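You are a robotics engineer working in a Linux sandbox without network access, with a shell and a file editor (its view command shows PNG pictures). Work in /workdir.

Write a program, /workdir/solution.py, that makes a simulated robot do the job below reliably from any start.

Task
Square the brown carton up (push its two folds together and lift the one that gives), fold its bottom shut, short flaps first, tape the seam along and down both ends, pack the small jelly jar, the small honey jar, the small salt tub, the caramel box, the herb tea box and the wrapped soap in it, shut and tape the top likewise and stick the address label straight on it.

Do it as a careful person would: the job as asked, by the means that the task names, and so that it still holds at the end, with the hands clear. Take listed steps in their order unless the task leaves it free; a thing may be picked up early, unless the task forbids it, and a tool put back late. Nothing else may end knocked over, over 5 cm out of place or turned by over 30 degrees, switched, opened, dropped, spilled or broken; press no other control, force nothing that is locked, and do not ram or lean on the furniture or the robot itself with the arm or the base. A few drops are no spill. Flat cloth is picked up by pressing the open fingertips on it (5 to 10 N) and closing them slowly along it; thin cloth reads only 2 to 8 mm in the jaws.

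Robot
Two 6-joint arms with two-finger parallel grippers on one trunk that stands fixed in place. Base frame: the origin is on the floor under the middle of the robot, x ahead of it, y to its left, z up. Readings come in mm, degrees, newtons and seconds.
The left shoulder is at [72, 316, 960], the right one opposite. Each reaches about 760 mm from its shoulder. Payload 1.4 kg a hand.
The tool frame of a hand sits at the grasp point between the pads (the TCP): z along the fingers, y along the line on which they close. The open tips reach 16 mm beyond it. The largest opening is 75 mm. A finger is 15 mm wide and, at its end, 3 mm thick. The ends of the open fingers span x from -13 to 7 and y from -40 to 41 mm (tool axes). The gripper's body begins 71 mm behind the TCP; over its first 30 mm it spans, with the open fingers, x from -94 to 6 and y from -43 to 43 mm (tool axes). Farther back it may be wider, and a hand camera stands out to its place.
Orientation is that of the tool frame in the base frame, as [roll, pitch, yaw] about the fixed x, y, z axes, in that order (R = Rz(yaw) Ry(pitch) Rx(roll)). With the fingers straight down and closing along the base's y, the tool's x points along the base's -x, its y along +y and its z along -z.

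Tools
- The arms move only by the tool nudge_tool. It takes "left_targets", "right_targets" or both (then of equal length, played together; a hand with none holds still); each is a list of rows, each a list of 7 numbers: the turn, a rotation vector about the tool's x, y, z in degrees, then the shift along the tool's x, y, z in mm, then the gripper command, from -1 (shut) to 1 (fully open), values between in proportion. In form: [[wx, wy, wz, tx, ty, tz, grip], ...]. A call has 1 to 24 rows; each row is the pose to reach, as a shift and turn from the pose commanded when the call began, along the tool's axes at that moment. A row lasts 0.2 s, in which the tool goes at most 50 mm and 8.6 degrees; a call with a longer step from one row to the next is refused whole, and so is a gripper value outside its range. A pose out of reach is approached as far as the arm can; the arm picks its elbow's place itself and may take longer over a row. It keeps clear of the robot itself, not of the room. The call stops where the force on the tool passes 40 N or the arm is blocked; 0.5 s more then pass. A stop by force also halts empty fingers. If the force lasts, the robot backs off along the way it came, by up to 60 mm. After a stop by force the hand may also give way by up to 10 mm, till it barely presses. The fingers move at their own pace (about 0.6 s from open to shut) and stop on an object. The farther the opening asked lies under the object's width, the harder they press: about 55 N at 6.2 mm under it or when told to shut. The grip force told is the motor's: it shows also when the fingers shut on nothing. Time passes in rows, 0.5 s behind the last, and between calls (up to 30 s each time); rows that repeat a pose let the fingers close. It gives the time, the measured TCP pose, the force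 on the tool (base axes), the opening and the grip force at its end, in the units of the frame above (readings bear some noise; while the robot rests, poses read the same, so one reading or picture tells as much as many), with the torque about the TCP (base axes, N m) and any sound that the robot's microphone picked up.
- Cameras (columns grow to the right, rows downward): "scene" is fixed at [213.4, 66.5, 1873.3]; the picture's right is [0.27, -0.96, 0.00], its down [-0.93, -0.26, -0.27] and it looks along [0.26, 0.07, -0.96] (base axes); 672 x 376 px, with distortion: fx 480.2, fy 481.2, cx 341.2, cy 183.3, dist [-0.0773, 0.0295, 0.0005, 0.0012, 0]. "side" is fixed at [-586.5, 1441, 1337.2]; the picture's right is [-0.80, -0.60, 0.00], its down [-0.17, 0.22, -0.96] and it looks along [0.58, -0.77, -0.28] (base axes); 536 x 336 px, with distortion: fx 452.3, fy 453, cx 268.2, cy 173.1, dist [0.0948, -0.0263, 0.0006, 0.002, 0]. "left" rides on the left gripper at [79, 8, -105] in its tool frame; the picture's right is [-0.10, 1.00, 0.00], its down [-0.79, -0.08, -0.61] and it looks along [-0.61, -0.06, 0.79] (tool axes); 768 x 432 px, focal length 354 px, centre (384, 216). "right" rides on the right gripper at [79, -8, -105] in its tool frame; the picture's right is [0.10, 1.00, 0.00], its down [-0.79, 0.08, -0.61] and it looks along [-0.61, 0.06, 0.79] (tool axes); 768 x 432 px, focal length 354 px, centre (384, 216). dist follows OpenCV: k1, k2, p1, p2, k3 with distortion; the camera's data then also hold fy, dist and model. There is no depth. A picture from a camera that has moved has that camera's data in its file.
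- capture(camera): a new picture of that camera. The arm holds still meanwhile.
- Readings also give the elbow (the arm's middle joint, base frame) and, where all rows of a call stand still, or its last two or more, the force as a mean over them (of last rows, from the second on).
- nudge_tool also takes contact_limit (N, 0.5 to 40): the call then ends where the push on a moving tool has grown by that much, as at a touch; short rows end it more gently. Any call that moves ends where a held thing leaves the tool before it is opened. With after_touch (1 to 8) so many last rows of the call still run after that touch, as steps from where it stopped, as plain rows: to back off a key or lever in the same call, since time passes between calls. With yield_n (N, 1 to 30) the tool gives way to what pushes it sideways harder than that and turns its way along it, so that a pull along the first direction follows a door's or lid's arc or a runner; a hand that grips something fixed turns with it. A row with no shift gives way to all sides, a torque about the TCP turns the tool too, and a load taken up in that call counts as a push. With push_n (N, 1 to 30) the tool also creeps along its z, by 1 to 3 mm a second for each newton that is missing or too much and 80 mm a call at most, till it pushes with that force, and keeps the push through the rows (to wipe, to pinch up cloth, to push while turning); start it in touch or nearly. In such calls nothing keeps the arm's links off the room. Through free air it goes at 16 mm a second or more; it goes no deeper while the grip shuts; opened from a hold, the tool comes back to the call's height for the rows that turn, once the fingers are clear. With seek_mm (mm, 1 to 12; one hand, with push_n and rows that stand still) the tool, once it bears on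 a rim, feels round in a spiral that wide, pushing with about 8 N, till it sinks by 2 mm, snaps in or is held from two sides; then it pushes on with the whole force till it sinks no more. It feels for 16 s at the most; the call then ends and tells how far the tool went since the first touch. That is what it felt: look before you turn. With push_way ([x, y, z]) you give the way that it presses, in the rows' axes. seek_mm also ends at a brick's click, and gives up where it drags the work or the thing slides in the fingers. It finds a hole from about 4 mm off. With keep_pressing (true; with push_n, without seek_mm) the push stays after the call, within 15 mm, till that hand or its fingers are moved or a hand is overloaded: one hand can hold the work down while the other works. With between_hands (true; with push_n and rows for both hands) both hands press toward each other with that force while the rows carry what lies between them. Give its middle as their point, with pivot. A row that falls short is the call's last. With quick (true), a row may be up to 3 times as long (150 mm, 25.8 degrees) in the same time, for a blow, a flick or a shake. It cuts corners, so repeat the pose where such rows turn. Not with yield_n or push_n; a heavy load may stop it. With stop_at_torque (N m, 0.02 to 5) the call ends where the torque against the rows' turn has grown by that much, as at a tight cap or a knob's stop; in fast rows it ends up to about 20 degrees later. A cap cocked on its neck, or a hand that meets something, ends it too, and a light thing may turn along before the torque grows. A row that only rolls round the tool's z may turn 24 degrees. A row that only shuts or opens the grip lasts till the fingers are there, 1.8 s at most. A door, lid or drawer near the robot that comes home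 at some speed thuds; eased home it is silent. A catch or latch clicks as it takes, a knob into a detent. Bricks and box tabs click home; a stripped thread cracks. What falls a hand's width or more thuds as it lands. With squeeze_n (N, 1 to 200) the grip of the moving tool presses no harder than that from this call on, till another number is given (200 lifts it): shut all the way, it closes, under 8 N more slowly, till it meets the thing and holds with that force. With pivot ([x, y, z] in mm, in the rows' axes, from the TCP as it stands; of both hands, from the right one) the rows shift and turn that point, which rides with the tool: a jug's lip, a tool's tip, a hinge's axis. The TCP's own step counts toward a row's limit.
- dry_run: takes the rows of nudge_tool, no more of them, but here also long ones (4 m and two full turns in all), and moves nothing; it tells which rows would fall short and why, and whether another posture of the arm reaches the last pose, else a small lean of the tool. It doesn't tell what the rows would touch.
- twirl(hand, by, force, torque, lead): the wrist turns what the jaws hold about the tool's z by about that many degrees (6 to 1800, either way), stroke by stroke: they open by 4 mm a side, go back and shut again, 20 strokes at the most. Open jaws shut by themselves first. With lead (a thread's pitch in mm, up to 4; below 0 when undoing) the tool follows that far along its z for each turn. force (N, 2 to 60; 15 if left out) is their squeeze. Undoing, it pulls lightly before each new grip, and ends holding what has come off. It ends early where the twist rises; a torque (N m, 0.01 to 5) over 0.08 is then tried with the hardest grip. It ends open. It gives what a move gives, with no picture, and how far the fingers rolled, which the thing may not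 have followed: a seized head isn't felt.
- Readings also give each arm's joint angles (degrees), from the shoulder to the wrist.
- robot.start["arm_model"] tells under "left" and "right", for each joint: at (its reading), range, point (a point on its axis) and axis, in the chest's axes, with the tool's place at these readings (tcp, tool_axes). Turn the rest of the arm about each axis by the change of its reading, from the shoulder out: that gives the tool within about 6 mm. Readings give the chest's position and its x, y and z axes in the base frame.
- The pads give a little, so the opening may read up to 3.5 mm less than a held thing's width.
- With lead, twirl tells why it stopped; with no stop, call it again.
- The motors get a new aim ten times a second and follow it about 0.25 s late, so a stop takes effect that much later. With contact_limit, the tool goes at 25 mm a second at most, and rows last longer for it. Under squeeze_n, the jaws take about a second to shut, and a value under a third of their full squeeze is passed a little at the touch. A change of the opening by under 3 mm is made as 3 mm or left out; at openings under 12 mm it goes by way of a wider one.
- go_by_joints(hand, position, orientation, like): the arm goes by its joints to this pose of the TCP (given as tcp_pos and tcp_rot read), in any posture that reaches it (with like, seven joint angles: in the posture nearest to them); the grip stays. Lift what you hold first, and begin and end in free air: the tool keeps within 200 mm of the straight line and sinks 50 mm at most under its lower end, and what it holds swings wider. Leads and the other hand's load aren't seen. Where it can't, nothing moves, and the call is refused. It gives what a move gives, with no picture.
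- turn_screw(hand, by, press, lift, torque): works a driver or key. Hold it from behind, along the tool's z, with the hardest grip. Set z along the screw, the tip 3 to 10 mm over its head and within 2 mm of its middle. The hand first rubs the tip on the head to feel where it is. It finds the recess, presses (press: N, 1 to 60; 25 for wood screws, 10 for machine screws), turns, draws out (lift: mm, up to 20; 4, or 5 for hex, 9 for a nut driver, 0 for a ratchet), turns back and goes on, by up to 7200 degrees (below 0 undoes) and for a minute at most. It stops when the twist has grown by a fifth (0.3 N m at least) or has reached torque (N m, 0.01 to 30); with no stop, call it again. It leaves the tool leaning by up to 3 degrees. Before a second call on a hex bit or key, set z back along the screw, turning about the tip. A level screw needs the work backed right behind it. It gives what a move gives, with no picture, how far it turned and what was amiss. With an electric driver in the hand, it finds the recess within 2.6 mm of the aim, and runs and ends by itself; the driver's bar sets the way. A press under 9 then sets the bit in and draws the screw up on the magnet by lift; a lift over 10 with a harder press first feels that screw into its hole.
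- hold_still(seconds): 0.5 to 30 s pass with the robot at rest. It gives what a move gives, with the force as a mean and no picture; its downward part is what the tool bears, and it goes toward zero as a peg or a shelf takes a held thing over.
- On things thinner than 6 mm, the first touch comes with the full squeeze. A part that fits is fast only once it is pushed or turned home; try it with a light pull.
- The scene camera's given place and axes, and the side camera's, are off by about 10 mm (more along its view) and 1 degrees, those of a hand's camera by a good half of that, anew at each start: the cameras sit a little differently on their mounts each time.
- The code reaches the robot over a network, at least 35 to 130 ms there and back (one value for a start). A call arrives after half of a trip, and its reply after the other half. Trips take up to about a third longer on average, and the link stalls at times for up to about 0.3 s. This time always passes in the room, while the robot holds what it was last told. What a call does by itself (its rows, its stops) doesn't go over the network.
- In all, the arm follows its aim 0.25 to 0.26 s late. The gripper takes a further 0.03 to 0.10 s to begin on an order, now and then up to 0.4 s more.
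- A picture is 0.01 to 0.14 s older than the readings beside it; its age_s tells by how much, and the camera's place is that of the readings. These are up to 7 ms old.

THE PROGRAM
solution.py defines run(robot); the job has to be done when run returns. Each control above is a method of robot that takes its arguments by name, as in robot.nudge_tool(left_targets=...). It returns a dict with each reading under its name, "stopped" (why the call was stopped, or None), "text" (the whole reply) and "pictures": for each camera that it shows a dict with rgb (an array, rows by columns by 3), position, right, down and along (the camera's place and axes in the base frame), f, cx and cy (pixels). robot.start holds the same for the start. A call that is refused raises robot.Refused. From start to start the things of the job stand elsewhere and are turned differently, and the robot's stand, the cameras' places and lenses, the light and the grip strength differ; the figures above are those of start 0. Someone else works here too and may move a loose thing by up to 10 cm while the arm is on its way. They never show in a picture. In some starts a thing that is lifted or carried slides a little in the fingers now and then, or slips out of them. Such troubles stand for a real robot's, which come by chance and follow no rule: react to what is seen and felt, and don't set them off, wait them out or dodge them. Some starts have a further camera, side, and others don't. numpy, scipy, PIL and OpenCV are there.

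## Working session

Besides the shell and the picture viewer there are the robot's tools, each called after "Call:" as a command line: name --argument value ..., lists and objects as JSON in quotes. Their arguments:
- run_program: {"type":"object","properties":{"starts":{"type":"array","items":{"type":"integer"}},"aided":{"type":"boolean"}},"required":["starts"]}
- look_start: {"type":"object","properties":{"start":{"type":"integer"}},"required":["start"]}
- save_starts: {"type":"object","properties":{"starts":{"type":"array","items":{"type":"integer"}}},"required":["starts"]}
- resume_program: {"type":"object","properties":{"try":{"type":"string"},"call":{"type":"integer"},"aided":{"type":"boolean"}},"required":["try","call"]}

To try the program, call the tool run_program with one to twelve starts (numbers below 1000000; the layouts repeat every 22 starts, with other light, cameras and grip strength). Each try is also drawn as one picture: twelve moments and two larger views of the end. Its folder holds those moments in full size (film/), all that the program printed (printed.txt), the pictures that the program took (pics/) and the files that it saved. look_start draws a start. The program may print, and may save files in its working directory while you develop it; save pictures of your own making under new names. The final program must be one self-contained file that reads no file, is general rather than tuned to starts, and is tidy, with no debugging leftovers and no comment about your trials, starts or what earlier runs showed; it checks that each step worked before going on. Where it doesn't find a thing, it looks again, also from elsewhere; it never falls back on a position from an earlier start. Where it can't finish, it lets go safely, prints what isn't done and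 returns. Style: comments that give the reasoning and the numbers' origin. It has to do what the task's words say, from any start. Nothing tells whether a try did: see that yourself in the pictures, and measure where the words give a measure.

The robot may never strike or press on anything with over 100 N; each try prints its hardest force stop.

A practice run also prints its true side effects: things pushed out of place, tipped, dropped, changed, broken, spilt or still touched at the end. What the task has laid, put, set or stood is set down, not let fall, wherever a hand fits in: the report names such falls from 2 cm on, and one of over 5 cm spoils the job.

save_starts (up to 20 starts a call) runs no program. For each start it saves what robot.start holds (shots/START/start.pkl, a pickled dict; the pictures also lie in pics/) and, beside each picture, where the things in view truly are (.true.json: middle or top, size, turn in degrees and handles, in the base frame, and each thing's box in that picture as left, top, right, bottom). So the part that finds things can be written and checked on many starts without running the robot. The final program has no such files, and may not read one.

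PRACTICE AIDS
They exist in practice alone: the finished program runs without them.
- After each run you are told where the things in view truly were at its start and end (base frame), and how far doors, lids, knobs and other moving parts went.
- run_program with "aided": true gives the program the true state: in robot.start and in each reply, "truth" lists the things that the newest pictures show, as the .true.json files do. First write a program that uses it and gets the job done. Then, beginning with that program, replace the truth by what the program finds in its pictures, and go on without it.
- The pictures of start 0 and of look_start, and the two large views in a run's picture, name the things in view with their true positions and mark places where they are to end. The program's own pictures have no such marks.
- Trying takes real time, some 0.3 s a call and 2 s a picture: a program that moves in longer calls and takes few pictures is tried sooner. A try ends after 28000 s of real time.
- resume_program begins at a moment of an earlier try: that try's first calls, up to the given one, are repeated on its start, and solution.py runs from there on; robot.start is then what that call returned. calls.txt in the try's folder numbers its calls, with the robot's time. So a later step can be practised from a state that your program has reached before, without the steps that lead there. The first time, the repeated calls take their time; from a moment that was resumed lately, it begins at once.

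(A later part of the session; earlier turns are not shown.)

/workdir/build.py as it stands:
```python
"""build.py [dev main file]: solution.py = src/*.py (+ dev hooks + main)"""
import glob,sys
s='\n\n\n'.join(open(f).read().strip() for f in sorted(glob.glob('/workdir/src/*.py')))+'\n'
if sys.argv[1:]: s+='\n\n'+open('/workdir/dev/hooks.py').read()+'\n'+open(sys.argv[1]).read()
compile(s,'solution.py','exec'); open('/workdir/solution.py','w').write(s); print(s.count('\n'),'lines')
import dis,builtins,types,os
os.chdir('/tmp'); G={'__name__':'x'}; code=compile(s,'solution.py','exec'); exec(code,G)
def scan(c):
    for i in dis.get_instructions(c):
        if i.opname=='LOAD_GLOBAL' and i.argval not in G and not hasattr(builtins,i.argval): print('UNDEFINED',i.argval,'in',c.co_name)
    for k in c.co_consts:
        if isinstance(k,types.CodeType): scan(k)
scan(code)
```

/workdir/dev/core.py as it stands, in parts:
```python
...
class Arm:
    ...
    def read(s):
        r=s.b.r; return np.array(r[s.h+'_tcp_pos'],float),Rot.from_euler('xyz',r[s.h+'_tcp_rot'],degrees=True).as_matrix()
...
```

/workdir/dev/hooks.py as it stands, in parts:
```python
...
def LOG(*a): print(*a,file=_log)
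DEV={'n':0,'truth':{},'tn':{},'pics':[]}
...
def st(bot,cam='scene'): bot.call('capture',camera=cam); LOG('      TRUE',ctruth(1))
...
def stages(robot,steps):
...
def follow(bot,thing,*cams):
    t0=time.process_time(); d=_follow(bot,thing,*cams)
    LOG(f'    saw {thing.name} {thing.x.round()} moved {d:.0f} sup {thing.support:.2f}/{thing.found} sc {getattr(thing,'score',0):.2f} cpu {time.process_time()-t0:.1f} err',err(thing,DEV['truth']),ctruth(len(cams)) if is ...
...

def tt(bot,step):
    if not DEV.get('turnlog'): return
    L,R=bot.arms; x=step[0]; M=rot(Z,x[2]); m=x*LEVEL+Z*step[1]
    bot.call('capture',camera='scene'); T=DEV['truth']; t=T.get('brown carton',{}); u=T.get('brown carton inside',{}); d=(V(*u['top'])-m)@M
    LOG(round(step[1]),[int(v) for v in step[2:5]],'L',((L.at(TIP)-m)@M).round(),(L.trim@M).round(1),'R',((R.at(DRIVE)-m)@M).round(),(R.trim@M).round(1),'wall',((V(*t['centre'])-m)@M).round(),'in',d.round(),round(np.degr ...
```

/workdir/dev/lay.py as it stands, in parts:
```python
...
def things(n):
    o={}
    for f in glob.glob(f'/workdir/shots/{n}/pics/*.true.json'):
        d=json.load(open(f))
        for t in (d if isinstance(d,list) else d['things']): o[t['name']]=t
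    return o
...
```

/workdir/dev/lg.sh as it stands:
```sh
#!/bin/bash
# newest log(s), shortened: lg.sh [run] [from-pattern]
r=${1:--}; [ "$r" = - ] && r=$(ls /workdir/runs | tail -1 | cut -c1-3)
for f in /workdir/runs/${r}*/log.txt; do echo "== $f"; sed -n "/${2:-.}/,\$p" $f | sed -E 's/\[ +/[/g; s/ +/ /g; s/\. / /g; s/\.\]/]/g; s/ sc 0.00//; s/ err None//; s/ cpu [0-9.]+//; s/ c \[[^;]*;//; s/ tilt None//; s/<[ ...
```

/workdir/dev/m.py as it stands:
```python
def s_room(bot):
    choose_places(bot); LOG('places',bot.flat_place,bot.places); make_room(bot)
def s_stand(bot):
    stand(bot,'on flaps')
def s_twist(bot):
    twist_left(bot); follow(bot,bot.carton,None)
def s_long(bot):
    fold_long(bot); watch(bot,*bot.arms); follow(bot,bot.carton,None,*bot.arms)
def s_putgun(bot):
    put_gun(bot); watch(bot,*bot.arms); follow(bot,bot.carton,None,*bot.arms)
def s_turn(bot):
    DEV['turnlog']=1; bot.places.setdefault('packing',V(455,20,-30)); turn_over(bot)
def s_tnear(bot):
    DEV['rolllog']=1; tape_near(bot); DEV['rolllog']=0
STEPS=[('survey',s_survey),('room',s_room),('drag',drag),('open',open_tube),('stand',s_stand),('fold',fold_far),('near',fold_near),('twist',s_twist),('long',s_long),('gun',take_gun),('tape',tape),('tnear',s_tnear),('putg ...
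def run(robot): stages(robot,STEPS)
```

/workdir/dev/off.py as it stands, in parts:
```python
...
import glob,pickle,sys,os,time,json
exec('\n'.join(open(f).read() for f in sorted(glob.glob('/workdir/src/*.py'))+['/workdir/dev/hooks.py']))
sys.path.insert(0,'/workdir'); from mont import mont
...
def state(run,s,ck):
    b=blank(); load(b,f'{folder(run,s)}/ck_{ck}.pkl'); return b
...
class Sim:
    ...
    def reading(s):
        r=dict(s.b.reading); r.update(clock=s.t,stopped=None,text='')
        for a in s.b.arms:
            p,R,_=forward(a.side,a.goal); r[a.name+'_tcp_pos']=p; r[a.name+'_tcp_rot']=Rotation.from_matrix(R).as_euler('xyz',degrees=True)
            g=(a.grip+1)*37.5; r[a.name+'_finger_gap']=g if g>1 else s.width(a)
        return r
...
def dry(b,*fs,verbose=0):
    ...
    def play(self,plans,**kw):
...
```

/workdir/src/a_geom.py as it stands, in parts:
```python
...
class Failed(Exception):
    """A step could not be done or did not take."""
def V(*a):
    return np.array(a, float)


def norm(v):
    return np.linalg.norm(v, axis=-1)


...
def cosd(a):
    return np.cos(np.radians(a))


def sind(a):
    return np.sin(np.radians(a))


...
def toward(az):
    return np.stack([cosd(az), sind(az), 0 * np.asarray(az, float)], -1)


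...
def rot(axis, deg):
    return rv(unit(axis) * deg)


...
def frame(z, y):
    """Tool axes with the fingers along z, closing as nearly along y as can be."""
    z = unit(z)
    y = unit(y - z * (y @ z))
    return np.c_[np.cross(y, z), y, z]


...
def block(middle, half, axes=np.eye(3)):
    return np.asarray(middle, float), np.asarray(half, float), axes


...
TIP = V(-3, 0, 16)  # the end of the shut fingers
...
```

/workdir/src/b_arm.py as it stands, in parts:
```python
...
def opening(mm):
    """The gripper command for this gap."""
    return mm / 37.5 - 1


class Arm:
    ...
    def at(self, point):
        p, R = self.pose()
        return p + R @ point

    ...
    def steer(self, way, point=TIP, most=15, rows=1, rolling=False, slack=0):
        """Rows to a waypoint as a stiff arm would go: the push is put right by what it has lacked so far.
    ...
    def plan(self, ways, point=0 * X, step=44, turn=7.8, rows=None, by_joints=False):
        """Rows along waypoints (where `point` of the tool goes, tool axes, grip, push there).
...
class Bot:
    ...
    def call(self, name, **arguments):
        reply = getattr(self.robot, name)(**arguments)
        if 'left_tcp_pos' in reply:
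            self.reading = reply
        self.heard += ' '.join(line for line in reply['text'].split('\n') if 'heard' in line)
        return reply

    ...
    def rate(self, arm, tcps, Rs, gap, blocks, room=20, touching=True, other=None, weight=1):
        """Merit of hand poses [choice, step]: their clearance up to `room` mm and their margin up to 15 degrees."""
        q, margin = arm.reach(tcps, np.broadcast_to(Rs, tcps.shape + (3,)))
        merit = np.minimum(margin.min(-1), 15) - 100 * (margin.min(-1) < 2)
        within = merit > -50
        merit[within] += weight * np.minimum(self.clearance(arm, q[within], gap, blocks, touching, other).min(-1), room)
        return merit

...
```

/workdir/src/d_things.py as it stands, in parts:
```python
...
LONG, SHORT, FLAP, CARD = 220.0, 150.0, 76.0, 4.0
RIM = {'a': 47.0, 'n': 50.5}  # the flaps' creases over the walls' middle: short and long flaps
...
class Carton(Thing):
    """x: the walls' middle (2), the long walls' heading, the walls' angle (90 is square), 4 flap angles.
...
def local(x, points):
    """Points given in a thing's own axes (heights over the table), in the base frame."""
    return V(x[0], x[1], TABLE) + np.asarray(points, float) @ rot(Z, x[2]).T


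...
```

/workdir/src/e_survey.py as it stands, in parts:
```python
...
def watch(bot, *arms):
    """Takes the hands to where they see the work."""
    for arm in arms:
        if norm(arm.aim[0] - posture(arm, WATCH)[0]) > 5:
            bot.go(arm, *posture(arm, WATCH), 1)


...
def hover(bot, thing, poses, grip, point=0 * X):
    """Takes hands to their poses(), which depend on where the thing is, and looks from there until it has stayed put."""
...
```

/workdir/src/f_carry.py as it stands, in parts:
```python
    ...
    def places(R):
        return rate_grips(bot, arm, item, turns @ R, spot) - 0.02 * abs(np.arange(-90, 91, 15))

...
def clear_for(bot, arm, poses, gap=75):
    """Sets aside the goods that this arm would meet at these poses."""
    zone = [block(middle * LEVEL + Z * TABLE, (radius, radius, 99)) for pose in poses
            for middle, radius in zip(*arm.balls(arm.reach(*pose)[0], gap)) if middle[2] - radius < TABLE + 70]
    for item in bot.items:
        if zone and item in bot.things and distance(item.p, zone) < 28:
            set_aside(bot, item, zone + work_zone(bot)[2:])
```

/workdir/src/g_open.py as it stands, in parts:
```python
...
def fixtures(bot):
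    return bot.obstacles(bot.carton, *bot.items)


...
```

View /workdir/v/a.png

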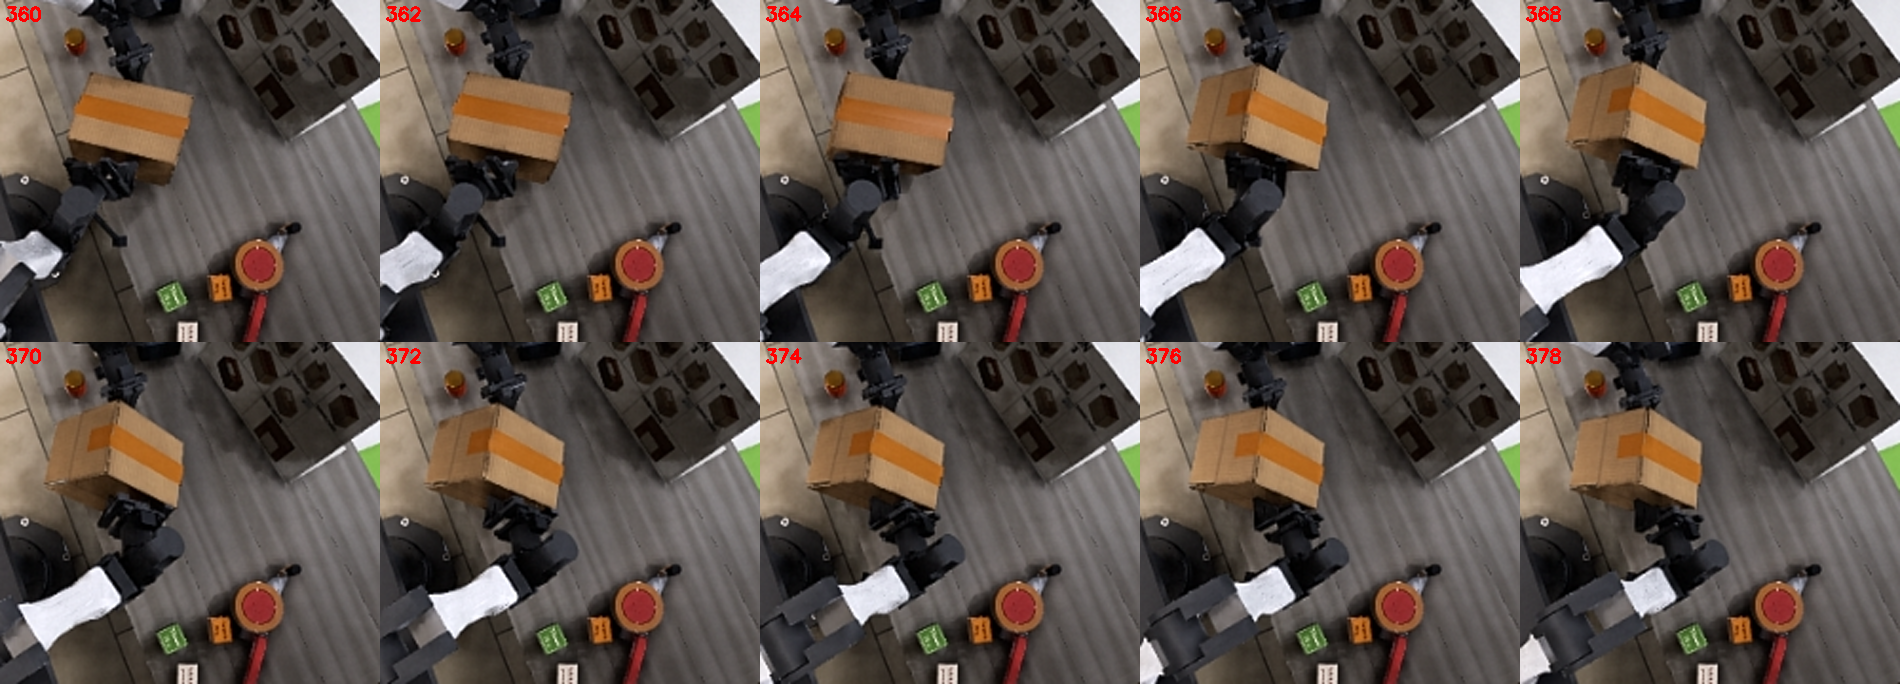

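```bash
cd /workdir && cp src/j_turn.py /tmp/j_turn_old.py && cat > src/j_turn.py <<'E'
# =====================================================================================
# Turning the carton over. Two fingertips pinch its long walls toward the near end, and it pivots
# freely between them: it is rolled onto its far end, carried back hanging, and rolled on to its bottom.
# =====================================================================================
HALF = SHORT / 2 + CARD
SQUEEZE = 10.0  # the fingertips slide on the card under 7 N, and the soft arms twist aside at much over 11
PIVOT = V(-60, 0, -25)  # from the walls' middle. Hung up there, the carton leans 13 degrees on toward upright.


def turning_way(start, goal):
    """The pinch's places and the carton's headings."""
    def rolled(angle, edge, at):
        return X * at + rot(Y, angle) @ (PIVOT - V(LONG / 2, 0, edge))

    over_flaps = [rolled(angle, -RIM['n'] - FLAP, max(LONG / 2 - 3.6 * angle, -52)) for angle in (0, 6, 15, 30, 45, 60, 75, 88)]
    over_bottom = [rolled(angle, RIM['n'] + CARD, -LONG / 2) for angle in (103, 115, 127, 139, 151, 163, 173, 180)]
    hanging = [V(along, 0, 210) for along in np.linspace(over_flaps[-1][0], over_bottom[0][0], 4)]
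    steps = over_flaps + hanging + [p - 4 * Z for p in over_bottom]  # a light press keeps the edge from skidding
    shares = np.clip((np.arange(len(steps)) - len(over_flaps)) / (len(hanging) - 1), 0, 1)
    return [(local(x, p), x[2]) for p, share in zip(steps, shares) for x in [start + (goal - start) * share]]


def pivot_axes(bot, arm, way):
    """Axes for a tool at the heading 0. It leans well into its wall and stays beside what the carton sweeps."""
    Rs = V(*[rot(z, spin) @ frame(z, Y) for tilt in (45, 55, 65) for az in range(50, 111, 10) for spin in range(0, 360, 20)
             for z in [toward(az * arm.side) * sind(tilt) - Z * cosd(tilt)]])
    merits = []
    for p, az in way[::3] + way[-1:]:
        turn = rot(Z, az)
        tcps = (p - turn @ Rs @ TIP)[:, None] - V(HALF, HALF + 25)[:, None] * turn[:, 1] * arm.side
        merits.append(bot.rate(arm, tcps, (turn @ Rs)[:, None], 0, fixtures(bot) + [block(p, (200, HALF, 200), turn)], 12, other=((), ())))
    return Rs[(np.min(merits, 0) + 40 * arm.side * Rs[:, 1, 2]).argmax()]


def turn_over(bot):
    L, R, carton = bot.left, bot.right, bot.carton
    goal = bot.places['packing']
    way = turning_way(carton.x[:3], goal)
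    axes = {arm: pivot_axes(bot, arm, way) for arm in bot.arms}

    def beside(arm, p, az, off=0, force=0, borne=0):
        inward = toward(az + 90) * arm.side
        return p - inward * (HALF + off), rot(Z, az) @ axes[arm], -1, inward * force + Z * borne

    def pinch(*step, rows=2):
        bot.play({arm: arm.steer(beside(arm, *step), TIP, 20, rows, True, 4) if step[3:] else
                  arm.plan([beside(arm, *step)], TIP, rows=rows) for arm in bot.arms})
        tt(bot, step)

    for arm in bot.arms:
        clear_for(bot, arm, [(p - A @ TIP, A) for i in (0, -1) for off in (0, 30) for p, A, _, _ in [beside(arm, *way[i], off)]], 0)
    hover(bot, carton, lambda: {arm: beside(arm, local(carton.x, PIVOT + Z * (RIM['n'] + FLAP + 20)), carton.x[2], 35)[:2]
                                for arm in bot.arms}, -1, TIP)
    way = turning_way(carton.x[:3], goal)
    pinch(*way[0], 10, rows=3)
    pinch(*way[0], -1)
    for force in (3, SQUEEZE):
        pinch(*way[0], 0, force)
    if abs(norm(L.at(TIP) - R.at(TIP)) - 2 * HALF) > 16:
        raise Failed('the carton is not between the fingers')
    for step in way[1:]:
        pinch(*step, 0, SQUEEZE, 0.4, rows=3)
    pinch(*way[-1], 0, 4)
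    pinch(*way[-1], 0)
    pinch(way[-1][0] + Z * 20, goal[2], 30)
    bot.things[0] = bot.carton = Carton((*goal, 90, 0, 0, 0, 0), 'upright')
    watch(bot, L, R)
    follow(bot, bot.carton, None, L, R)
E
python3 - <<'E'
import re
s=open('dev/hooks.py').read()
i=s.index('def tt(')
s=s[:i]+'''def tt(bot,step):
    if not DEV.get('turnlog'): return
    L,R=bot.arms; m=step[0]; M=rot(Z,step[1])
    bot.call('capture',camera='scene'); T=DEV['truth']; t=T.get('brown carton',{}); u=T.get('brown carton inside',{}); d=(V(*u['top'])-V(*t['centre']))@M
    LOG(m.round(),[int(v) for v in step[2:4]],'L',((L.at(TIP)-m)@M).round(),(L.trim@M)[::2].round(1),'R',((R.at(TIP)-m)@M).round(),(R.trim@M)[::2].round(1),'wall',((V(*t['centre'])-m)@M).round(),round(np.degrees(np.arctan2(d[0],d[2]))) if DEV['tn']['brown carton inside']==DEV['n'] else '')
'''
open('dev/hooks.py','w').write(s)
E
cat > /tmp/t6.py <<'E'
exec(open('/workdir/dev/off.py').read())
b=state(76,1,'turn'); b.places['packing']=V(455,20,-30)
way=turning_way(b.carton.x[:3],b.places['packing'])
for p,az in way: print(p.round(),round(az))
for a in b.arms:
    t=time.process_time(); A=pivot_axes(b,a,way); print(a.name,A.T.round(2).tolist(),time.process_time()-t)
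dry(b,turn_over)
E
export OMP_NUM_THREADS=1 OPENBLAS_NUM_THREADS=1; python3 /tmp/t6.py
```

```text
[415.   9. 822.] -29
[406.  14. 839.] -29
[396.  20. 862.] -29
[385.  26. 893.] -29
[380.  29. 912.] -29
[425.   4. 918.] -29
[470. -21. 910.] -29
[506. -41. 893.] -29
[506. -41. 930.] -29
[445.   3. 930.] -29
[385.  49. 930.] -30
[326.  95. 930.] -30
[326.  95. 900.] -30
[360.  75. 904.] -30
[393.  56. 900.] -30
[426.  37. 888.] -30
[455.  20. 868.] -30
[480.   5. 842.] -30
[497.  -5. 816.] -30
[507. -10. 796.] -30
left [[-0.68, -0.0, -0.73], [0.57, 0.62, -0.54], [0.45, -0.78, -0.42]] 0.089007279
right [[0.17, -0.42, -0.89], [-0.98, -0.07, -0.16], [0.0, 0.91, -0.42]] 0.148962523
t58 
```

```bash
cd /workdir && python3 build.py dev/m.py
```

```text
2243 lines
```

Call:
resume_program --try "072_start1" --call 300 --aided true

```text
start 1: the program ran to its end; ended at 490 s after 77 calls; force stops 0; side effects: none; picture: runs/077_start1/film.png
truly, at the start (base frame, mm): brown carton middle [539.0, -40.0, 722.0], turned -100.0 degrees; small jelly jar middle [438.0, 242.0, 751.0], turned -137.0 degrees; brown carton inside top [495.0, -32.0, 798.0], turned -100.0 degrees; small honey jar middle [545.0, 364.0, 751.0], turned -42.0 degrees; small salt tub middle [525.0, 496.0, 750.0], turned 70.0 degrees; caramel box middle [377.0, -52.0, 750.0], turned -107.0 degrees; herb tea box middle [419.0, -373.0, 752.0], turned -89.0 degrees; wrapped soap middle [419.0, -461.0, 737.0], turned -116.0 degrees; address label middle [659.0, 353.0, 795.0], turned -99.0 degrees; brown carton back bottom flap middle [427.0, -173.0, 731.0], turned to 0.0 degrees (shut 90.0, open 0.0); brown carton right bottom flap middle [425.0, -208.0, 724.0], turned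 to -0.0 degrees (shut 90.0, open 0.0); brown carton front bottom flap middle [452.0, -25.0, 722.0], turned to 0.0 degrees (shut 90.0, open 0.0); brown carton left bottom flap middle [461.0, 9.0, 728.0], turned to 0.0 degrees (shut 90.0, open 0.0); brown carton back wall middle [514.0, -188.0, 731.0], turned to 178.0 degrees (shut 90.0, open 0.0); brown carton left wall middle [545.0, -5.0, 728.0], turned to 2.0 degrees (shut 90.0, open 0.0); brown carton back top flap middle [602.0, -203.0, 731.0], turned to 0.0 degrees (shut 90.0, open 0.0)
truly, at the end (base frame, mm): brown carton middle [424.0, -235.0, 772.0], turned 170.0 degrees; small jelly jar middle [437.0, 318.0, 751.0], turned -137.0 degrees; small honey jar middle [545.0, 364.0, 751.0], turned -42.0 degrees; small salt tub middle [525.0, 496.0, 750.0], turned 70.0 degrees; caramel box middle [525.0, -397.0, 750.0], turned -106.0 degrees; herb tea box middle [419.0, -373.0, 752.0], turned -89.0 degrees; wrapped soap middle [419.0, -461.0, 737.0], turned -116.0 degrees; address label middle [659.0, 353.0, 795.0], turned -99.0 degrees; brown carton right top flap middle [325.0, -140.0, 857.0], turned to 1.2 degrees (shut 90.0, open 0.0); brown carton front top flap middle [430.0, -200.0, 837.0], turned to 68.7 degrees (shut 90.0, open 0.0); brown carton right wall middle [324.0, -139.0, 772.0], turned to 87.4 degrees (shut 90.0, open 0.0); brown carton back top flap middle [445.0, -83.0, 861.0], turned to -0.7 degrees (shut 90.0, open 0.0); brown carton left top flap middle [544.0, -179.0, 857.0], turned to 0.1 degrees (shut 90.0, open 0.0); brown carton right bottom flap middle [362.0, -145.0, 726.0], turned to 89.9 degrees (shut 90.0, open 0.0); brown carton front bottom flap middle [431.0, -198.0, 722.0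], turned to 90.2 degrees (shut 90.0, open 0.0); brown carton back wall middle [445.0, -83.0, 772.0], turned to 92.6 degrees (shut 90.0, open 0.0)
truly, parts that move: brown carton back bottom flap turns from 90 (shut) to 0 (open) degrees: 0 at the start, 0 to 90.3 on the way, 90.2 at the end; brown carton right bottom flap turns from 90 (shut) to 0 (open) degrees: -0 at the start, -0 to 90 on the way, 89.9 at the end; brown carton front bottom flap turns from 90 (shut) to 0 (open) degrees: 0 at the start, 0 to 90.3 on the way, 90.2 at the end; brown carton left bottom flap turns from 90 (shut) to 0 (open) degrees: 0 at the start, 0 to 90 on the way, 89.9 at the end; brown carton back wall turns from 90 (shut) to 0 (open) degrees: 178 at the start, 92.5 to 178 on the way, 92.6 at the end; brown carton left wall turns from 90 (shut) to 0 (open) degrees: 2 at the start, 2 to 87.6 on the way, 87.4 at the end; brown carton back top flap turns from 90 (shut) to 0 (open) degrees: 0 at the start, -0.7 to 1.6 on the way, -0.7 at the end; brown carton front top flap turns from 90 (shut) to 0 (open) degrees: 0.4 at the start, 0.4 to 131.9 on the way, 68.7 at the end
DONE 489
```

```bash
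cd /workdir && dev/lg.sh
```

```text
== /workdir/runs/077_start1/log.txt
restored /workdir/runs/076_start1/ck_turn.key
CKPT turn call 300 t 418
#301 t422 go | l [438 286 828] e[2 1 1] f[0.4 0.2 -0.5] g75
 saw jelly jar [438 285 1] moved 1 sup 1.00/78 sc 0.26 err [-1.1 -1 0 ] 
#303 t424 take | l [438 286 757] e[0 1 0] f[0.4 -0.1 -1.6] g75
#304 t426 take | l [437 286 754] e[-1 1 -3] f[-0.1 0.2 -0.3] g51
#305 t428 take | l [436 286 833] e[-1 1 -4] f[-0.2 0.9 3.8] g51
#306 t429 go | l [440 317 831] e[3 2 4] f[0.3 -0.3 -1.9] g51
#307 t430 put | l [434 317 756] e[-2 2 -1] f[0.1 -0.3 -1.7] g51 CLEAR-2
#308 t431 put | l [434 317 756] e[-2 2 -1] f[0.1 -0.4 -1.8] g64
#309 t432 put | l [434 317 827] e[-2 2 0] f[-0.1 0.5 2.3] g64
#311 t441 go | l [473 107 845] e[2 -1 4] f[0.3 -0.8 -0 ] g0
#312 t445 go | r [359 -92 839] e[-1 -1 -3] f[0.6 1.8 -0.7] g0
 saw carton [464 -21 -28 85 88 84 88 89] moved 4 sup 0.76/239 sc 0.39 cin [462, -19, 891] yaw -29.0; bb=90 fb=90 lb=90 bt=2 ft=0 bw=92 lw=88
[411 8 822] [10] L [-2 87 -4] [0 0] R [-1 -91 -2] [0 0] wall [57 -76 24] 1
[411 8 822] [-1] L [-2 78 -3] [0 0] R [0 -79 -1] [0 0] wall [57 -77 24] 1
[411 8 822] [0, 3] L [-2 78 -2] [0.1 0.3] R [0 -79 -2] [-0 0.2] wall [57 -77 24] 1
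[411 8 822] [0, 10] L [-1 79 -2] [0.3 0.5] R [0 -81 -3] [-0.1 0.4] wall [61 -75 25] -2
[402 13 839] [0, 10] L [0 82 -3] [0.4 0.8] R [6 -74 10] [-0.2 0.9] wall [67 -68 27] 4
[392 18 862] [0, 10] L [1 81 -3] [0.3 1.2] R [-3 -76 5] [-0.6 -0.2] wall [63 -73 14] 17
[381 24 893] [0, 10] L [-2 77 -0] [0.1 1.6] R [-3 -82 -5] [-0.2 -0.9] wall [66 -77 -10] 28
[375 27 912] [0, 10] L [-0 78 -0] [0.4 1.6] R [-0 -82 -2] [0.1 -0.4] wall [67 -75 -23] 41
[421 3 918] [0, 10] L [3 79 9] [0.4 1.6] R [1 -80 -3] [0.1 -0.2] wall [50 -72 -84] 
[466 -22 910] [0, 10] L [1 77 12] [0.2 0.6] R [2 -81 -3] [-0.1 0.2] wall [45 -74 -77] 
[502 -41 893] [0, 10] L [0 79 4] [0.3 -0.6] R [-0 -80 -0] [-0.4 0.6] wall [4 -75 -59] 
[502 -41 930] [0, 10] L [-6 79 -16] [0.3 -1.1] R [6 -74 17] [-0.4 0.6] wall [17 -85 -43] 
[443 3 930] [0, 10] L [-9 80 -24] [0.9 0.5] R [13 -64 32] [-0.5 -1.1] wall [25 -83 -30] 116
[384 48 930] [0, 10] L [5 67 22] [1.6 3.1] R [-15 -88 -22] [-1.2 -4 ] wall [41 -76 -97] 
[326 95 930] [0, 10] L [2 71 11] [1.1 0.6] R [2 -88 -18] [0.1 -1.6] wall [68 -70 -95] 68
[326 95 900] [0, 10] L [3 80 1] [1 -0.8] R [0 -80 -0] [-0.3 0.4] wall [53 -71 -64] 87
[360 75 904] [0, 10] L [5 82 2] [0.7 -0.8] R [-6 -78 2] [-0.3 0.5] wall [42 -73 -61] 94
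[393 56 900] [0, 10] L [2 81 1] [0.1 -1 ] R [0 -79 1] [0.3 0.2] wall [38 -73 -52] 
[426 37 888] [0, 10] L [-1 79 2] [-0.2 -1.1] R [5 -80 2] [0.3 0.1] wall [36 -74 -44] 
[455 20 868] [0, 10] L [-1 80 0] [-0 -1.4] R [2 -77 5] [-0.1 0 ] wall [52 -69 -42] 
 ! 356 heard: thud
[480 5 842] [0, 10] L [-14 35 3] [0.1 -1.5] R [-3 -47 50] [-0.3 -0.5] wall [20 -122 -70] 
[497 -5 816] [0, 10] L [-10 36 4] [2.1 -1.8] R [-0 -29 79] [1 -5.4] wall [25 -120 -44] 
[507 -10 796] [0, 10] L [-4 32 4] [3.6 -2.3] R [9 -47 34] [2.5 -12.8] wall [42 -194 -24] 
[507 -10 796] [0, 4] L [5 64 -5] [4.3 -2.9] R [2 -97 -33] [2.5 -16.2] wall [30 -208 -24] 
[507 -10 796] [0] L [0 79 -5] [0 0] R [0 -78 -1] [0 0] wall [35 -205 -24] 
[507 -10 816] [30] L [1 110 3] [0 0] R [2 -108 2] [0 0] wall [40 -232 -44] 
#368 t483 go | l [305 234 987] e[-1 1 0] f[0 -0 -1.2] g75
#369 t487 go | r [306 -233 987] e[-1 0 0] f[-0.9 -1.1 3.2] g75
#373 t488 go | l [305 234 986] e[-1 1 0] f[-0.1 0.1 -1 ] g75
#374 t489 go | r [306 -233 988] e[0 0 2] f[-0.6 -0.9 2.5] g75
 saw carton [435 -156 -10 92 2 3 4 4] moved inf sup 0.81/274 sc 0.52 fb=90 rb=90 bt=-1 ft=69 lt=0 rt=1 bw=93 rw=87
CKPT end call 377 t 489
```

```bash
cd /workdir && cat > dev/x.py <<'E'
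def exp(bot):
    L,R=bot.arms; c=bot.carton; az=c.x[2]; M=rot(Z,az); p0=local(c.x,V(-60,0,135))
    def best(arm,gap,tilt,spins,pt):
        Rs=V(*[M@rot(z,spin)@frame(z,Z) for a in (70,80,90) for spin in spins for z in [toward(a*arm.side)*sind(tilt)-Z*cosd(tilt)]])
        inw=M[:,1]*arm.side
        pts=V(*[pt(A) for A in Rs])
        tcps=(p0-inw*HALF-np.einsum('kij,kj->ki',Rs,pts))[:,None]
        m=bot.rate(arm,tcps,Rs[:,None],gap,fixtures(bot),12,other=((),())); i=m.argmax(); LOG(arm.name,m.round(),i); return Rs[i],pts[i]
    for name,gap,tilt,spins,pt in (('pad',75,62,(0,180),lambda A:V(-3,-37.5*np.sign(A[2,1]),16)),('outer',0,55,(0,180),lambda A:TIP),('side',0,62,(90,),lambda A:TIP)):
        LOG('----',name)
        cfg={a:best(a,gap,tilt,spins if name!='side' else (90*a.side,),pt) for a in bot.arms}
        def way(a,off,f=0,dn=0,up=0): inw=M[:,1]*a.side; return p0-inw*(HALF+off)+Z*up,cfg[a][0],opening(gap),inw*f-Z*dn
        def go(*s,**k):
            bot.play({a:a.plan([way(a,*s,**k)],cfg[a][1],rows=3) for a in bot.arms})
            LOG(s,k,*[((a.at(cfg[a][1])-p0)@M).round() for a in bot.arms])
        for a in bot.arms: bot.go(a,*way(a,35,up=25)[:3],point=cfg[a][1])
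        go(10); go(-1); go(0,2); go(0,5)
        for dn in (1,1.5,2,2.5,3,4,5,6):
            go(0,5,dn)
            if max(p0[2]-a.at(cfg[a][1])[2] for a in bot.arms)>22: break
        go(0,0); go(35,up=25); st(bot)
QUIET=QUIET+('go',)
def run(robot): stages(robot,[('turn',exp)])
E
python3 build.py dev/x.py
```

```text
2250 lines
```

Call:
resume_program --try "072_start1" --call 300 --aided true

```text
start 1: the program ran to its end; ended at 465 s after 35 calls; force stops 0; side effects: none; picture: runs/078_start1/film.png
truly, at the start (base frame, mm): brown carton middle [539.0, -40.0, 722.0], turned -100.0 degrees; small jelly jar middle [438.0, 242.0, 751.0], turned -137.0 degrees; brown carton inside top [495.0, -32.0, 798.0], turned -100.0 degrees; small honey jar middle [545.0, 364.0, 751.0], turned -42.0 degrees; small salt tub middle [525.0, 496.0, 750.0], turned 70.0 degrees; caramel box middle [377.0, -52.0, 750.0], turned -107.0 degrees; herb tea box middle [419.0, -373.0, 752.0], turned -89.0 degrees; wrapped soap middle [419.0, -461.0, 737.0], turned -116.0 degrees; address label middle [659.0, 353.0, 795.0], turned -99.0 degrees; brown carton back bottom flap middle [427.0, -173.0, 731.0], turned to 0.0 degrees (shut 90.0, open 0.0); brown carton right bottom flap middle [425.0, -208.0, 724.0], turned to -0.0 degrees (shut 90.0, open 0.0); brown carton front bottom flap middle [452.0, -25.0, 722.0], turned to 0.0 degrees (shut 90.0, open 0.0); brown carton left bottom flap middle [461.0, 9.0, 728.0], turned to 0.0 degrees (shut 90.0, open 0.0); brown carton back wall middle [514.0, -188.0, 731.0], turned to 178.0 degrees (shut 90.0, open 0.0); brown carton left wall middle [545.0, -5.0, 728.0], turned to 2.0 degrees (shut 90.0, open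 0.0); brown carton back top flap middle [602.0, -203.0, 731.0], turned to 0.0 degrees (shut 90.0, open 0.0)
truly, at the end (base frame, mm): brown carton middle [419.0, -83.0, 846.0], turned -29.0 degrees; small jelly jar middle [439.0, 286.0, 751.0], turned -137.0 degrees; brown carton inside top [456.0, -16.0, 891.0], turned -29.0 degrees; small honey jar middle [545.0, 364.0, 751.0], turned -42.0 degrees; small salt tub middle [525.0, 496.0, 750.0], turned 70.0 degrees; caramel box middle [525.0, -397.0, 750.0], turned -106.0 degrees; herb tea box middle [419.0, -373.0, 752.0], turned -89.0 degrees; wrapped soap middle [419.0, -461.0, 737.0], turned -116.0 degrees; address label middle [659.0, 353.0, 795.0], turned -99.0 degrees; brown carton back wall middle [499.0, 48.0, 846.0], turned to 92.5 degrees (shut 90.0, open 0.0); brown carton front bottom flap middle [437.0, -49.0, 897.0], turned to 90.2 degrees (shut 90.0, open 0.0); brown carton back bottom flap middle [480.0, 15.0, 897.0], turned to 90.2 degrees (shut 90.0, open 0.0); brown carton left bottom flap middle [394.0, 17.0, 893.0], turned to 89.9 degrees (shut 90.0, open 0.0); brown carton left wall middle [361.0, 37.0, 846.0], turned to 87.5 degrees (shut 90.0, open 0.0); brown carton back top flap middle [498.0, 48.0, 758.0], turned to 0.9 degrees (shut 90.0, open 0.0); brown carton front top flap middle [419.0, -83.0, 758.0], turned to 0.6 degrees (shut 90.0, open 0.0)
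truly, parts that move: brown carton back bottom flap turns from 90 (shut) to 0 (open) degrees: 0 at the start, 0 to 90.3 on the way, 90.2 at the end; brown carton right bottom flap turns from 90 (shut) to 0 (open) degrees: -0 at the start, -0 to 90 on the way, 90 at the end; brown carton front bottom flap turns from 90 (shut) to 0 (open) degrees: 0 at the start, 0 to 90.3 on the way, 90.2 at the end; brown carton left bottom flap turns from 90 (shut) to 0 (open) degrees: 0 at the start, 0 to 90 on the way, 89.9 at the end; brown carton back wall turns from 90 (shut) to 0 (open) degrees: 178 at the start, 92.5 to 178 on the way, 92.5 at the end; brown carton left wall turns from 90 (shut) to 0 (open) degrees: 2 at the start, 2 to 87.5 on the way, 87.5 at the end; brown carton back top flap turns from 90 (shut) to 0 (open) degrees: 0 at the start, 0 to 1.6 on the way, 0.9 at the end; brown carton front top flap turns from 90 (shut) to 0 (open) degrees: 0.4 at the start, 0.4 to 0.6 on the way, 0.6 at the end
FAILED turn Failed('the right hand cannot reach [360. -91. 880.]')
```

```bash
cd /workdir && dev/lg.sh
```

```text
== /workdir/runs/078_start1/log.txt
restored /workdir/runs/077_start1/ck_turn.key
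CKPT turn call 300 t 418
---- pad
left [-159 27 -143 18 -126 -133] 1
right [27 27 27 27 27 25] 0
 dq [0.8 0 1.8 -2.7 0.2 1.2]
(10,) {} [-1 88 -5] [-1 -91 -1]
(-1,) {} [-1 79 -5] [-1 -81 -4]
(0, 2) {} [-1 80 -4] [-1 -81 -4]
(0, 5) {} [-1 80 -3] [-1 -82 -5]
(0, 5, 1) {} [-1 80 -3] [-1 -81 -5]
(0, 5, 1.5) {} [-2 79 -5] [-2 -81 -5]
(0, 5, 2) {} [-2 79 -6] [-2 -82 -6]
 dq [1.1 0.8 0.1 3.7 1.1 0.4]
(0, 5, 2.5) {} [-4 77 -5] [-3 -83 -9]
 dq [2.6 -0 1.6 -1.1 2.5 0.5]
 dq [1 1.2 0.2 4.1 1 0.3]
(0, 5, 3) {} [-3 76 -6] [-4 -85 -11]
 dq [3.3 0.2 2.1 0.7 3.1 -0.7]
 dq [1.8 1.5 0.2 5.7 1.8 0.3]
(0, 5, 4) {} [-7 74 -8] [-5 -86 -14]
 dq [4.6 0.6 1.7 1 5 -0.8]
 dq [2.4 2.2 0.2 6 1.5 -0.3]
(0, 5, 5) {} [-8 73 -11] [-7 -87 -18]
 dq [5.3 1.1 2.9 0.4 7 -1 ]
 dq [2.3 2.3 0.1 6.5 1.3 -0.3]
(0, 5, 6) {} [-11 73 -18] [-7 -87 -18]
 dq [1 0.8 2 -0.6 3.7 -0.1]
(0, 0) {} [-6 79 -12] [-2 -83 -11]
 dq [-0.7 -0.3 0.7 0.4 3.3 -0.6]
(35,) {'up': 25} [-3 117 22] [0 -115 24]
 TRUE cin [459, -17, 891] yaw -29.0; bb=90 fb=90 lb=90 rb=90 ft=0 bw=92 lw=88
---- outer
left [-161 27 -145 23 -130 -127] 1
right [27 27 27 27 27 21] 0
(10,) {} [-2 87 -4] [-0 -91 -1]
(-1,) {} [0 80 -5] [-0 -82 -5]
(0, 2) {} [-0 80 -5] [-0 -83 -6]
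 dq [0.2 0.5 0.3 2.5 1.7 0.1]
(0, 5) {} [-2 80 -4] [-0 -83 -7]
(0, 5, 1) {} [-2 79 -4] [-0 -83 -7]
 dq [-0 0.5 -0 3 1.4 -0.2]
(0, 5, 1.5) {} [-2 79 -4] [-0 -83 -7]
 dq [0.3 0.5 0 2.9 1.5 -0.1]
(0, 5, 2) {} [-2 80 -5] [-0 -83 -7]
 dq [0.9 -0 1.4 -1.5 2.6 0.5]
 dq [0.8 1.2 -0.1 2.8 1.9 0.3]
(0, 5, 2.5) {} [-2 79 -6] [-1 -82 -8]
 dq [1.4 0.1 1.1 -0.9 3.5 0.2]
 dq [1.2 1.1 -0.1 3.2 2.2 0.3]
(0, 5, 3) {} [-2 79 -6] [-1 -83 -9]
 dq [3 0.3 1.4 -0.2 5.8 -0.7]
 dq [1.8 1.4 0 4.7 2.5 0.5]
(0, 5, 4) {} [-5 77 -11] [-3 -85 -13]
 dq [4.5 0.9 2.3 -0.4 6.6 -0.8]
 dq [2.3 2.3 -0 6.7 2.9 -0 ]
(0, 5, 5) {} [-8 74 -15] [-5 -87 -19]
 dq [6 2 2.1 0.2 8 -0.9]
 dq [1.9 2.6 0.1 8.8 2.5 -0.3]
(0, 5, 6) {} [-10 72 -21] [-7 -90 -23]
 dq [0.5 0.8 0.5 -0.2 3.2 0.2]
 dq [1.1 1.8 0 3.5 2.6 -0.3]
(0, 0) {} [-3 80 -8] [-2 -84 -13]
 dq [-0.1 -0.1 0.3 -0.5 2.9 0.6]
(35,) {'up': 25} [-1 115 22] [-1 -115 25]
 TRUE cin [456, -16, 891] yaw -29.0; bb=90 fb=90 lb=90 bt=1 ft=1 bw=92 lw=88
---- side
left [27 23 -109] 0
right [-159 -150 -140] 2
FAILED turn the right hand cannot reach [360 -91 880]
```

```bash
cd /workdir && python3 - <<'E'
import cv2,glob,numpy as np
fs=sorted(glob.glob('runs/077_start1/pics/*_scene.png'))
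print([f[-13:-10] for f in fs[-32:]])
fs=fs[-28:][4:16]
ims=[cv2.resize(cv2.imread(f)[110:290,270:470],None,fx=1.6,fy=1.6,interpolation=cv2.INTER_CUBIC) for f in fs]
for i,f in zip(ims,fs): cv2.putText(i,f[-13:-10],(5,20),0,.6,(0,0,255),2)
cv2.imwrite('v/a.png',np.vstack([np.hstack(ims[:6]),np.hstack(ims[6:12])]))
E
ls runs/077_start1/film | tail -30 | tr '\n' ' '
```

```text
['359', '363', '365', '367', '369', '371', '373', '375', '377', '379', '381', '383', '385', '387', '389', '391', '393', '395', '397', '399', '401', '403', '405', '407', '409', '411', '413', '416', '421']
00_417s.png 01_447s.png 02_450s.png 03_453s.png 04_457s.png 05_461s.png 06_465s.png 07_469s.png 08_473s.png 09_476s.png 10_480s.png 11_490s.png 
```

View /workdir/v/a.png

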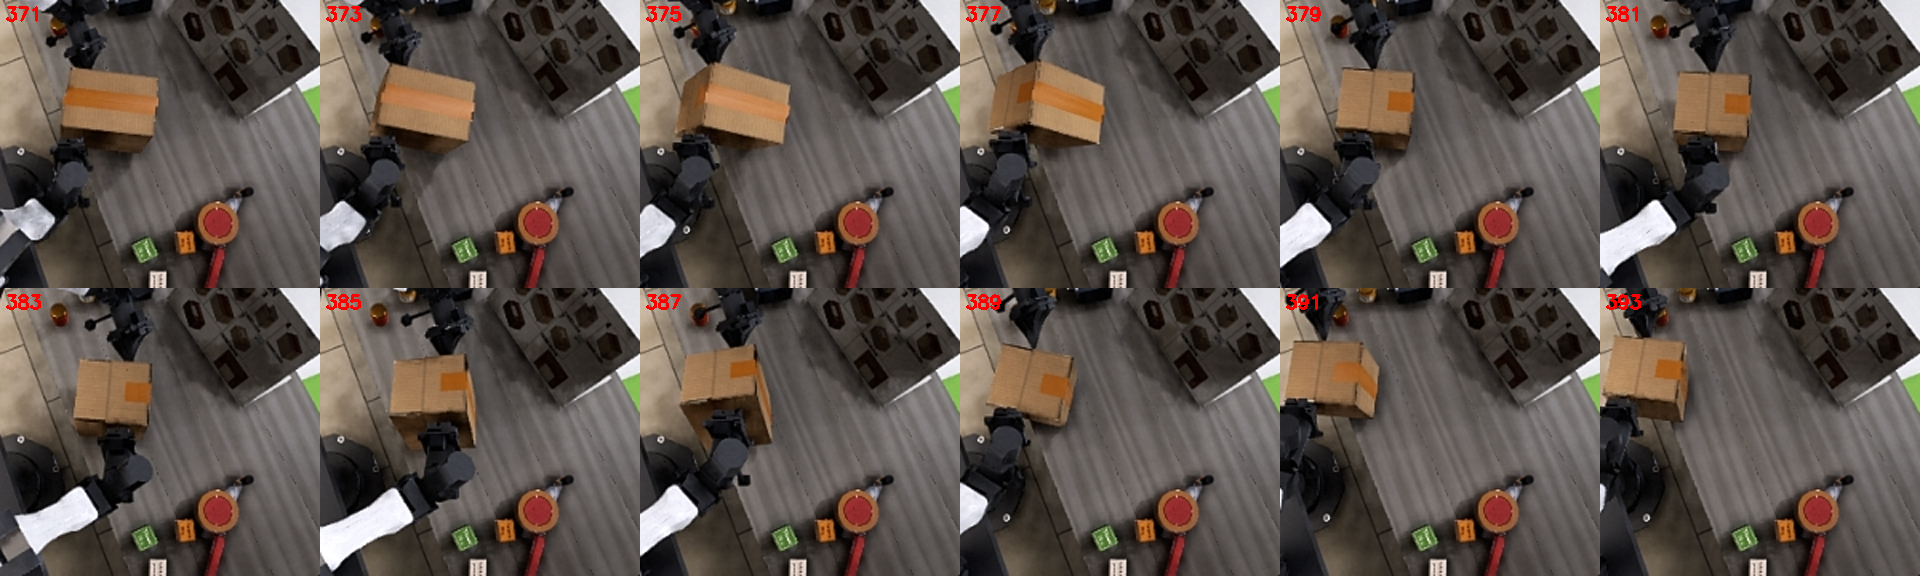

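```bash
cd /workdir && cat > dev/x.py <<'E'
def exp(bot):
    L,R=bot.arms; c=bot.carton; az=c.x[2]; M=rot(Z,az); p0=local(c.x,V(-60,0,125))
    way=turning_way(c.x[:3],V(455,20,-30)); axes={a:M@pivot_axes(bot,a,way) for a in bot.arms}
    def w(a,off,f=0,da=0,up=0): inw=M[:,1]*a.side; return p0-inw*(HALF+off)+Z*up+M[:,0]*da,axes[a],-1,inw*f
    def go(*s,**k):
        bot.play({a:a.plan([w(a,*s,**k)],TIP,rows=3) for a in bot.arms})
        bot.call('capture',camera='scene'); t=DEV['truth']['brown carton inside']
        LOG(s,*[((a.at(TIP)-w(a,*s)[0])@M).round() for a in bot.arms],'F',*[(V(*bot.reading[a.name+'_wrist_force'])@M).round() for a in bot.arms],'c',((V(*t['top'])-p0)@M).round())
    for a in bot.arms: bot.go(a,*w(a,35,up=25)[:3],point=TIP)
    go(10); go(-1); go(0,3); go(0,10); go(0,10,0,-15); go(0,10,0,0); go(0,10,-30,0); go(0,10,-30,-15); go(0,10,-30,0); go(0,10,20,0); go(0,10,60,0); go(0,10,60,-15); go(0,10,60,0); go(0,10,0,0)
    go(0,0); go(35,0,0,25)
QUIET=QUIET+('go',)
def run(robot): stages(robot,[('turn',exp)])
E
python3 build.py dev/x.py
```

```text
2240 lines
```

Call:
resume_program --try "072_start1" --call 300 --aided true

```text
start 1: the program ran to its end; ended at 445 s after 34 calls; force stops 0; side effects: none; picture: runs/079_start1/film.png
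truly, at the start (base frame, mm): brown carton middle [539.0, -40.0, 722.0], turned -100.0 degrees; small jelly jar middle [438.0, 242.0, 751.0], turned -137.0 degrees; brown carton inside top [495.0, -32.0, 798.0], turned -100.0 degrees; small honey jar middle [545.0, 364.0, 751.0], turned -42.0 degrees; small salt tub middle [525.0, 496.0, 750.0], turned 70.0 degrees; caramel box middle [377.0, -52.0, 750.0], turned -107.0 degrees; herb tea box middle [419.0, -373.0, 752.0], turned -89.0 degrees; wrapped soap middle [419.0, -461.0, 737.0], turned -116.0 degrees; address label middle [659.0, 353.0, 795.0], turned -99.0 degrees; brown carton back bottom flap middle [427.0, -173.0, 731.0], turned to 0.0 degrees (shut 90.0, open 0.0); brown carton right bottom flap middle [425.0, -208.0, 724.0], turned to -0.0 degrees (shut 90.0, open 0.0); brown carton front bottom flap middle [452.0, -25.0, 722.0], turned to 0.0 degrees (shut 90.0, open 0.0); brown carton left bottom flap middle [461.0, 9.0, 728.0], turned to 0.0 degrees (shut 90.0, open 0.0); brown carton back wall middle [514.0, -188.0, 731.0], turned to 178.0 degrees (shut 90.0, open 0.0); brown carton left wall middle [545.0, -5.0, 728.0], turned to 2.0 degrees (shut 90.0, open 0.0); brown carton back top flap middle [602.0, -203.0, 731.0], turned to 0.0 degrees (shut 90.0, open 0.0)
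truly, at the end (base frame, mm): brown carton middle [425.0, -80.0, 846.0], turned -28.0 degrees; small jelly jar middle [439.0, 286.0, 751.0], turned -137.0 degrees; brown carton inside top [461.0, -12.0, 891.0], turned -28.0 degrees; small honey jar middle [545.0, 364.0, 751.0], turned -42.0 degrees; small salt tub middle [525.0, 496.0, 750.0], turned 70.0 degrees; caramel box middle [525.0, -397.0, 750.0], turned -106.0 degrees; herb tea box middle [419.0, -373.0, 752.0], turned -89.0 degrees; wrapped soap middle [419.0, -461.0, 737.0], turned -116.0 degrees; address label middle [659.0, 353.0, 795.0], turned -99.0 degrees; brown carton back wall middle [503.0, 53.0, 846.0], turned to 92.5 degrees (shut 90.0, open 0.0); brown carton back bottom flap middle [485.0, 19.0, 897.0], turned to 90.3 degrees (shut 90.0, open 0.0); brown carton front bottom flap middle [443.0, -46.0, 897.0], turned to 90.2 degrees (shut 90.0, open 0.0); brown carton left bottom flap middle [398.0, 20.0, 893.0], turned to 90.0 degrees (shut 90.0, open 0.0); brown carton left wall middle [365.0, 39.0, 846.0], turned to 87.5 degrees (shut 90.0, open 0.0); brown carton front top flap middle [425.0, -80.0, 758.0], turned to 0.4 degrees (shut 90.0, open 0.0); brown carton back top flap middle [502.0, 52.0, 758.0], turned to 1.1 degrees (shut 90.0, open 0.0)
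truly, parts that move: brown carton back bottom flap turns from 90 (shut) to 0 (open) degrees: 0 at the start, 0 to 90.3 on the way, 90.3 at the end; brown carton right bottom flap turns from 90 (shut) to 0 (open) degrees: -0 at the start, -0 to 90 on the way, 90 at the end; brown carton front bottom flap turns from 90 (shut) to 0 (open) degrees: 0 at the start, 0 to 90.3 on the way, 90.2 at the end; brown carton left bottom flap turns from 90 (shut) to 0 (open) degrees: 0 at the start, 0 to 90 on the way, 90 at the end; brown carton back wall turns from 90 (shut) to 0 (open) degrees: 178 at the start, 92.5 to 178 on the way, 92.5 at the end; brown carton left wall turns from 90 (shut) to 0 (open) degrees: 2 at the start, 2 to 87.5 on the way, 87.5 at the end; brown carton back top flap turns from 90 (shut) to 0 (open) degrees: 0 at the start, 0 to 1.6 on the way, 1.1 at the end; brown carton front top flap turns from 90 (shut) to 0 (open) degrees: 0.4 at the start, 0.4 to 0.4 on the way, 0.4 at the end
DONE 445
```

```bash
cd /workdir && dev/lg.sh | grep -v dq
```

```text
== /workdir/runs/079_start1/log.txt
restored /workdir/runs/078_start1/ck_turn.key
CKPT turn call 300 t 418
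(10,) [-1 -2 -0] [-0 -2 -1] F [1 1 2] [-1 -3 2] c [54 -2 46]
(-1,) [-2 -1 -3] [-0 -1 -2] F [4 5 -2] [-2 -3 1] c [54 -1 46]
(0, 3) [-2 -1 -3] [-0 -1 -2] F [1 4 -4] [0 -4 -1] c [53 -0 46]
(0, 10) [-3 -1 -4] [0 -2 -4] F [3 12 -0] [-1 -12 -2] c [55 1 46]
(0, 10, 0, -15) [-1 1 0] [1 -1 -1] F [-0 9 2] [1 -9 3] c [58 2 46]
(0, 10, 0, 0) [-4 -1 -10] [0 -2 -1] F [-1 9 -4] [-1 -11 -3] c [56 3 51]
(0, 10, -30, 0) [-5 -0 -9] [6 0 3] F [4 13 -3] [3 -9 -2] c [27 8 53]
(0, 10, -30, -15) [-2 1 -0] [5 1 2] F [-1 8 3] [2 -9 3] c [27 6 48]
(0, 10, -30, 0) [-7 -1 -11] [4 0 3] F [0 9 -4] [2 -9 -2] c [26 9 53]
(0, 10, 20, 0) [-4 -1 -0] [3 -1 -1] F [-4 8 0] [-3 -13 0] c [81 2 56]
(0, 10, 60, 0) [-3 -2 0] [3 -1 -0] F [-6 8 1] [-2 -12 0] c [121 1 56]
(0, 10, 60, -15) [0 0 1] [4 0 2] F [-1 10 2] [1 -9 3] c [120 2 47]
(0, 10, 60, 0) [-5 -2 -11] [4 -1 0] F [-1 10 -4] [0 -7 -3] c [117 4 51]
(0, 10, 0, 0) [-10 0 -17] [17 9 21] F [2 10 -0] [6 -5 -1] c [57 29 60]
(0, 0) [-4 3 -11] [5 -4 2] F [-1 -2 -1] [2 0 2] c [50 4 46]
(35, 0, 0, 25) [-1 0 1] [-0 -1 -0] F [-4 -5 0] [2 3 -2] c [50 4 46]
CKPT end call 334 t 445
```

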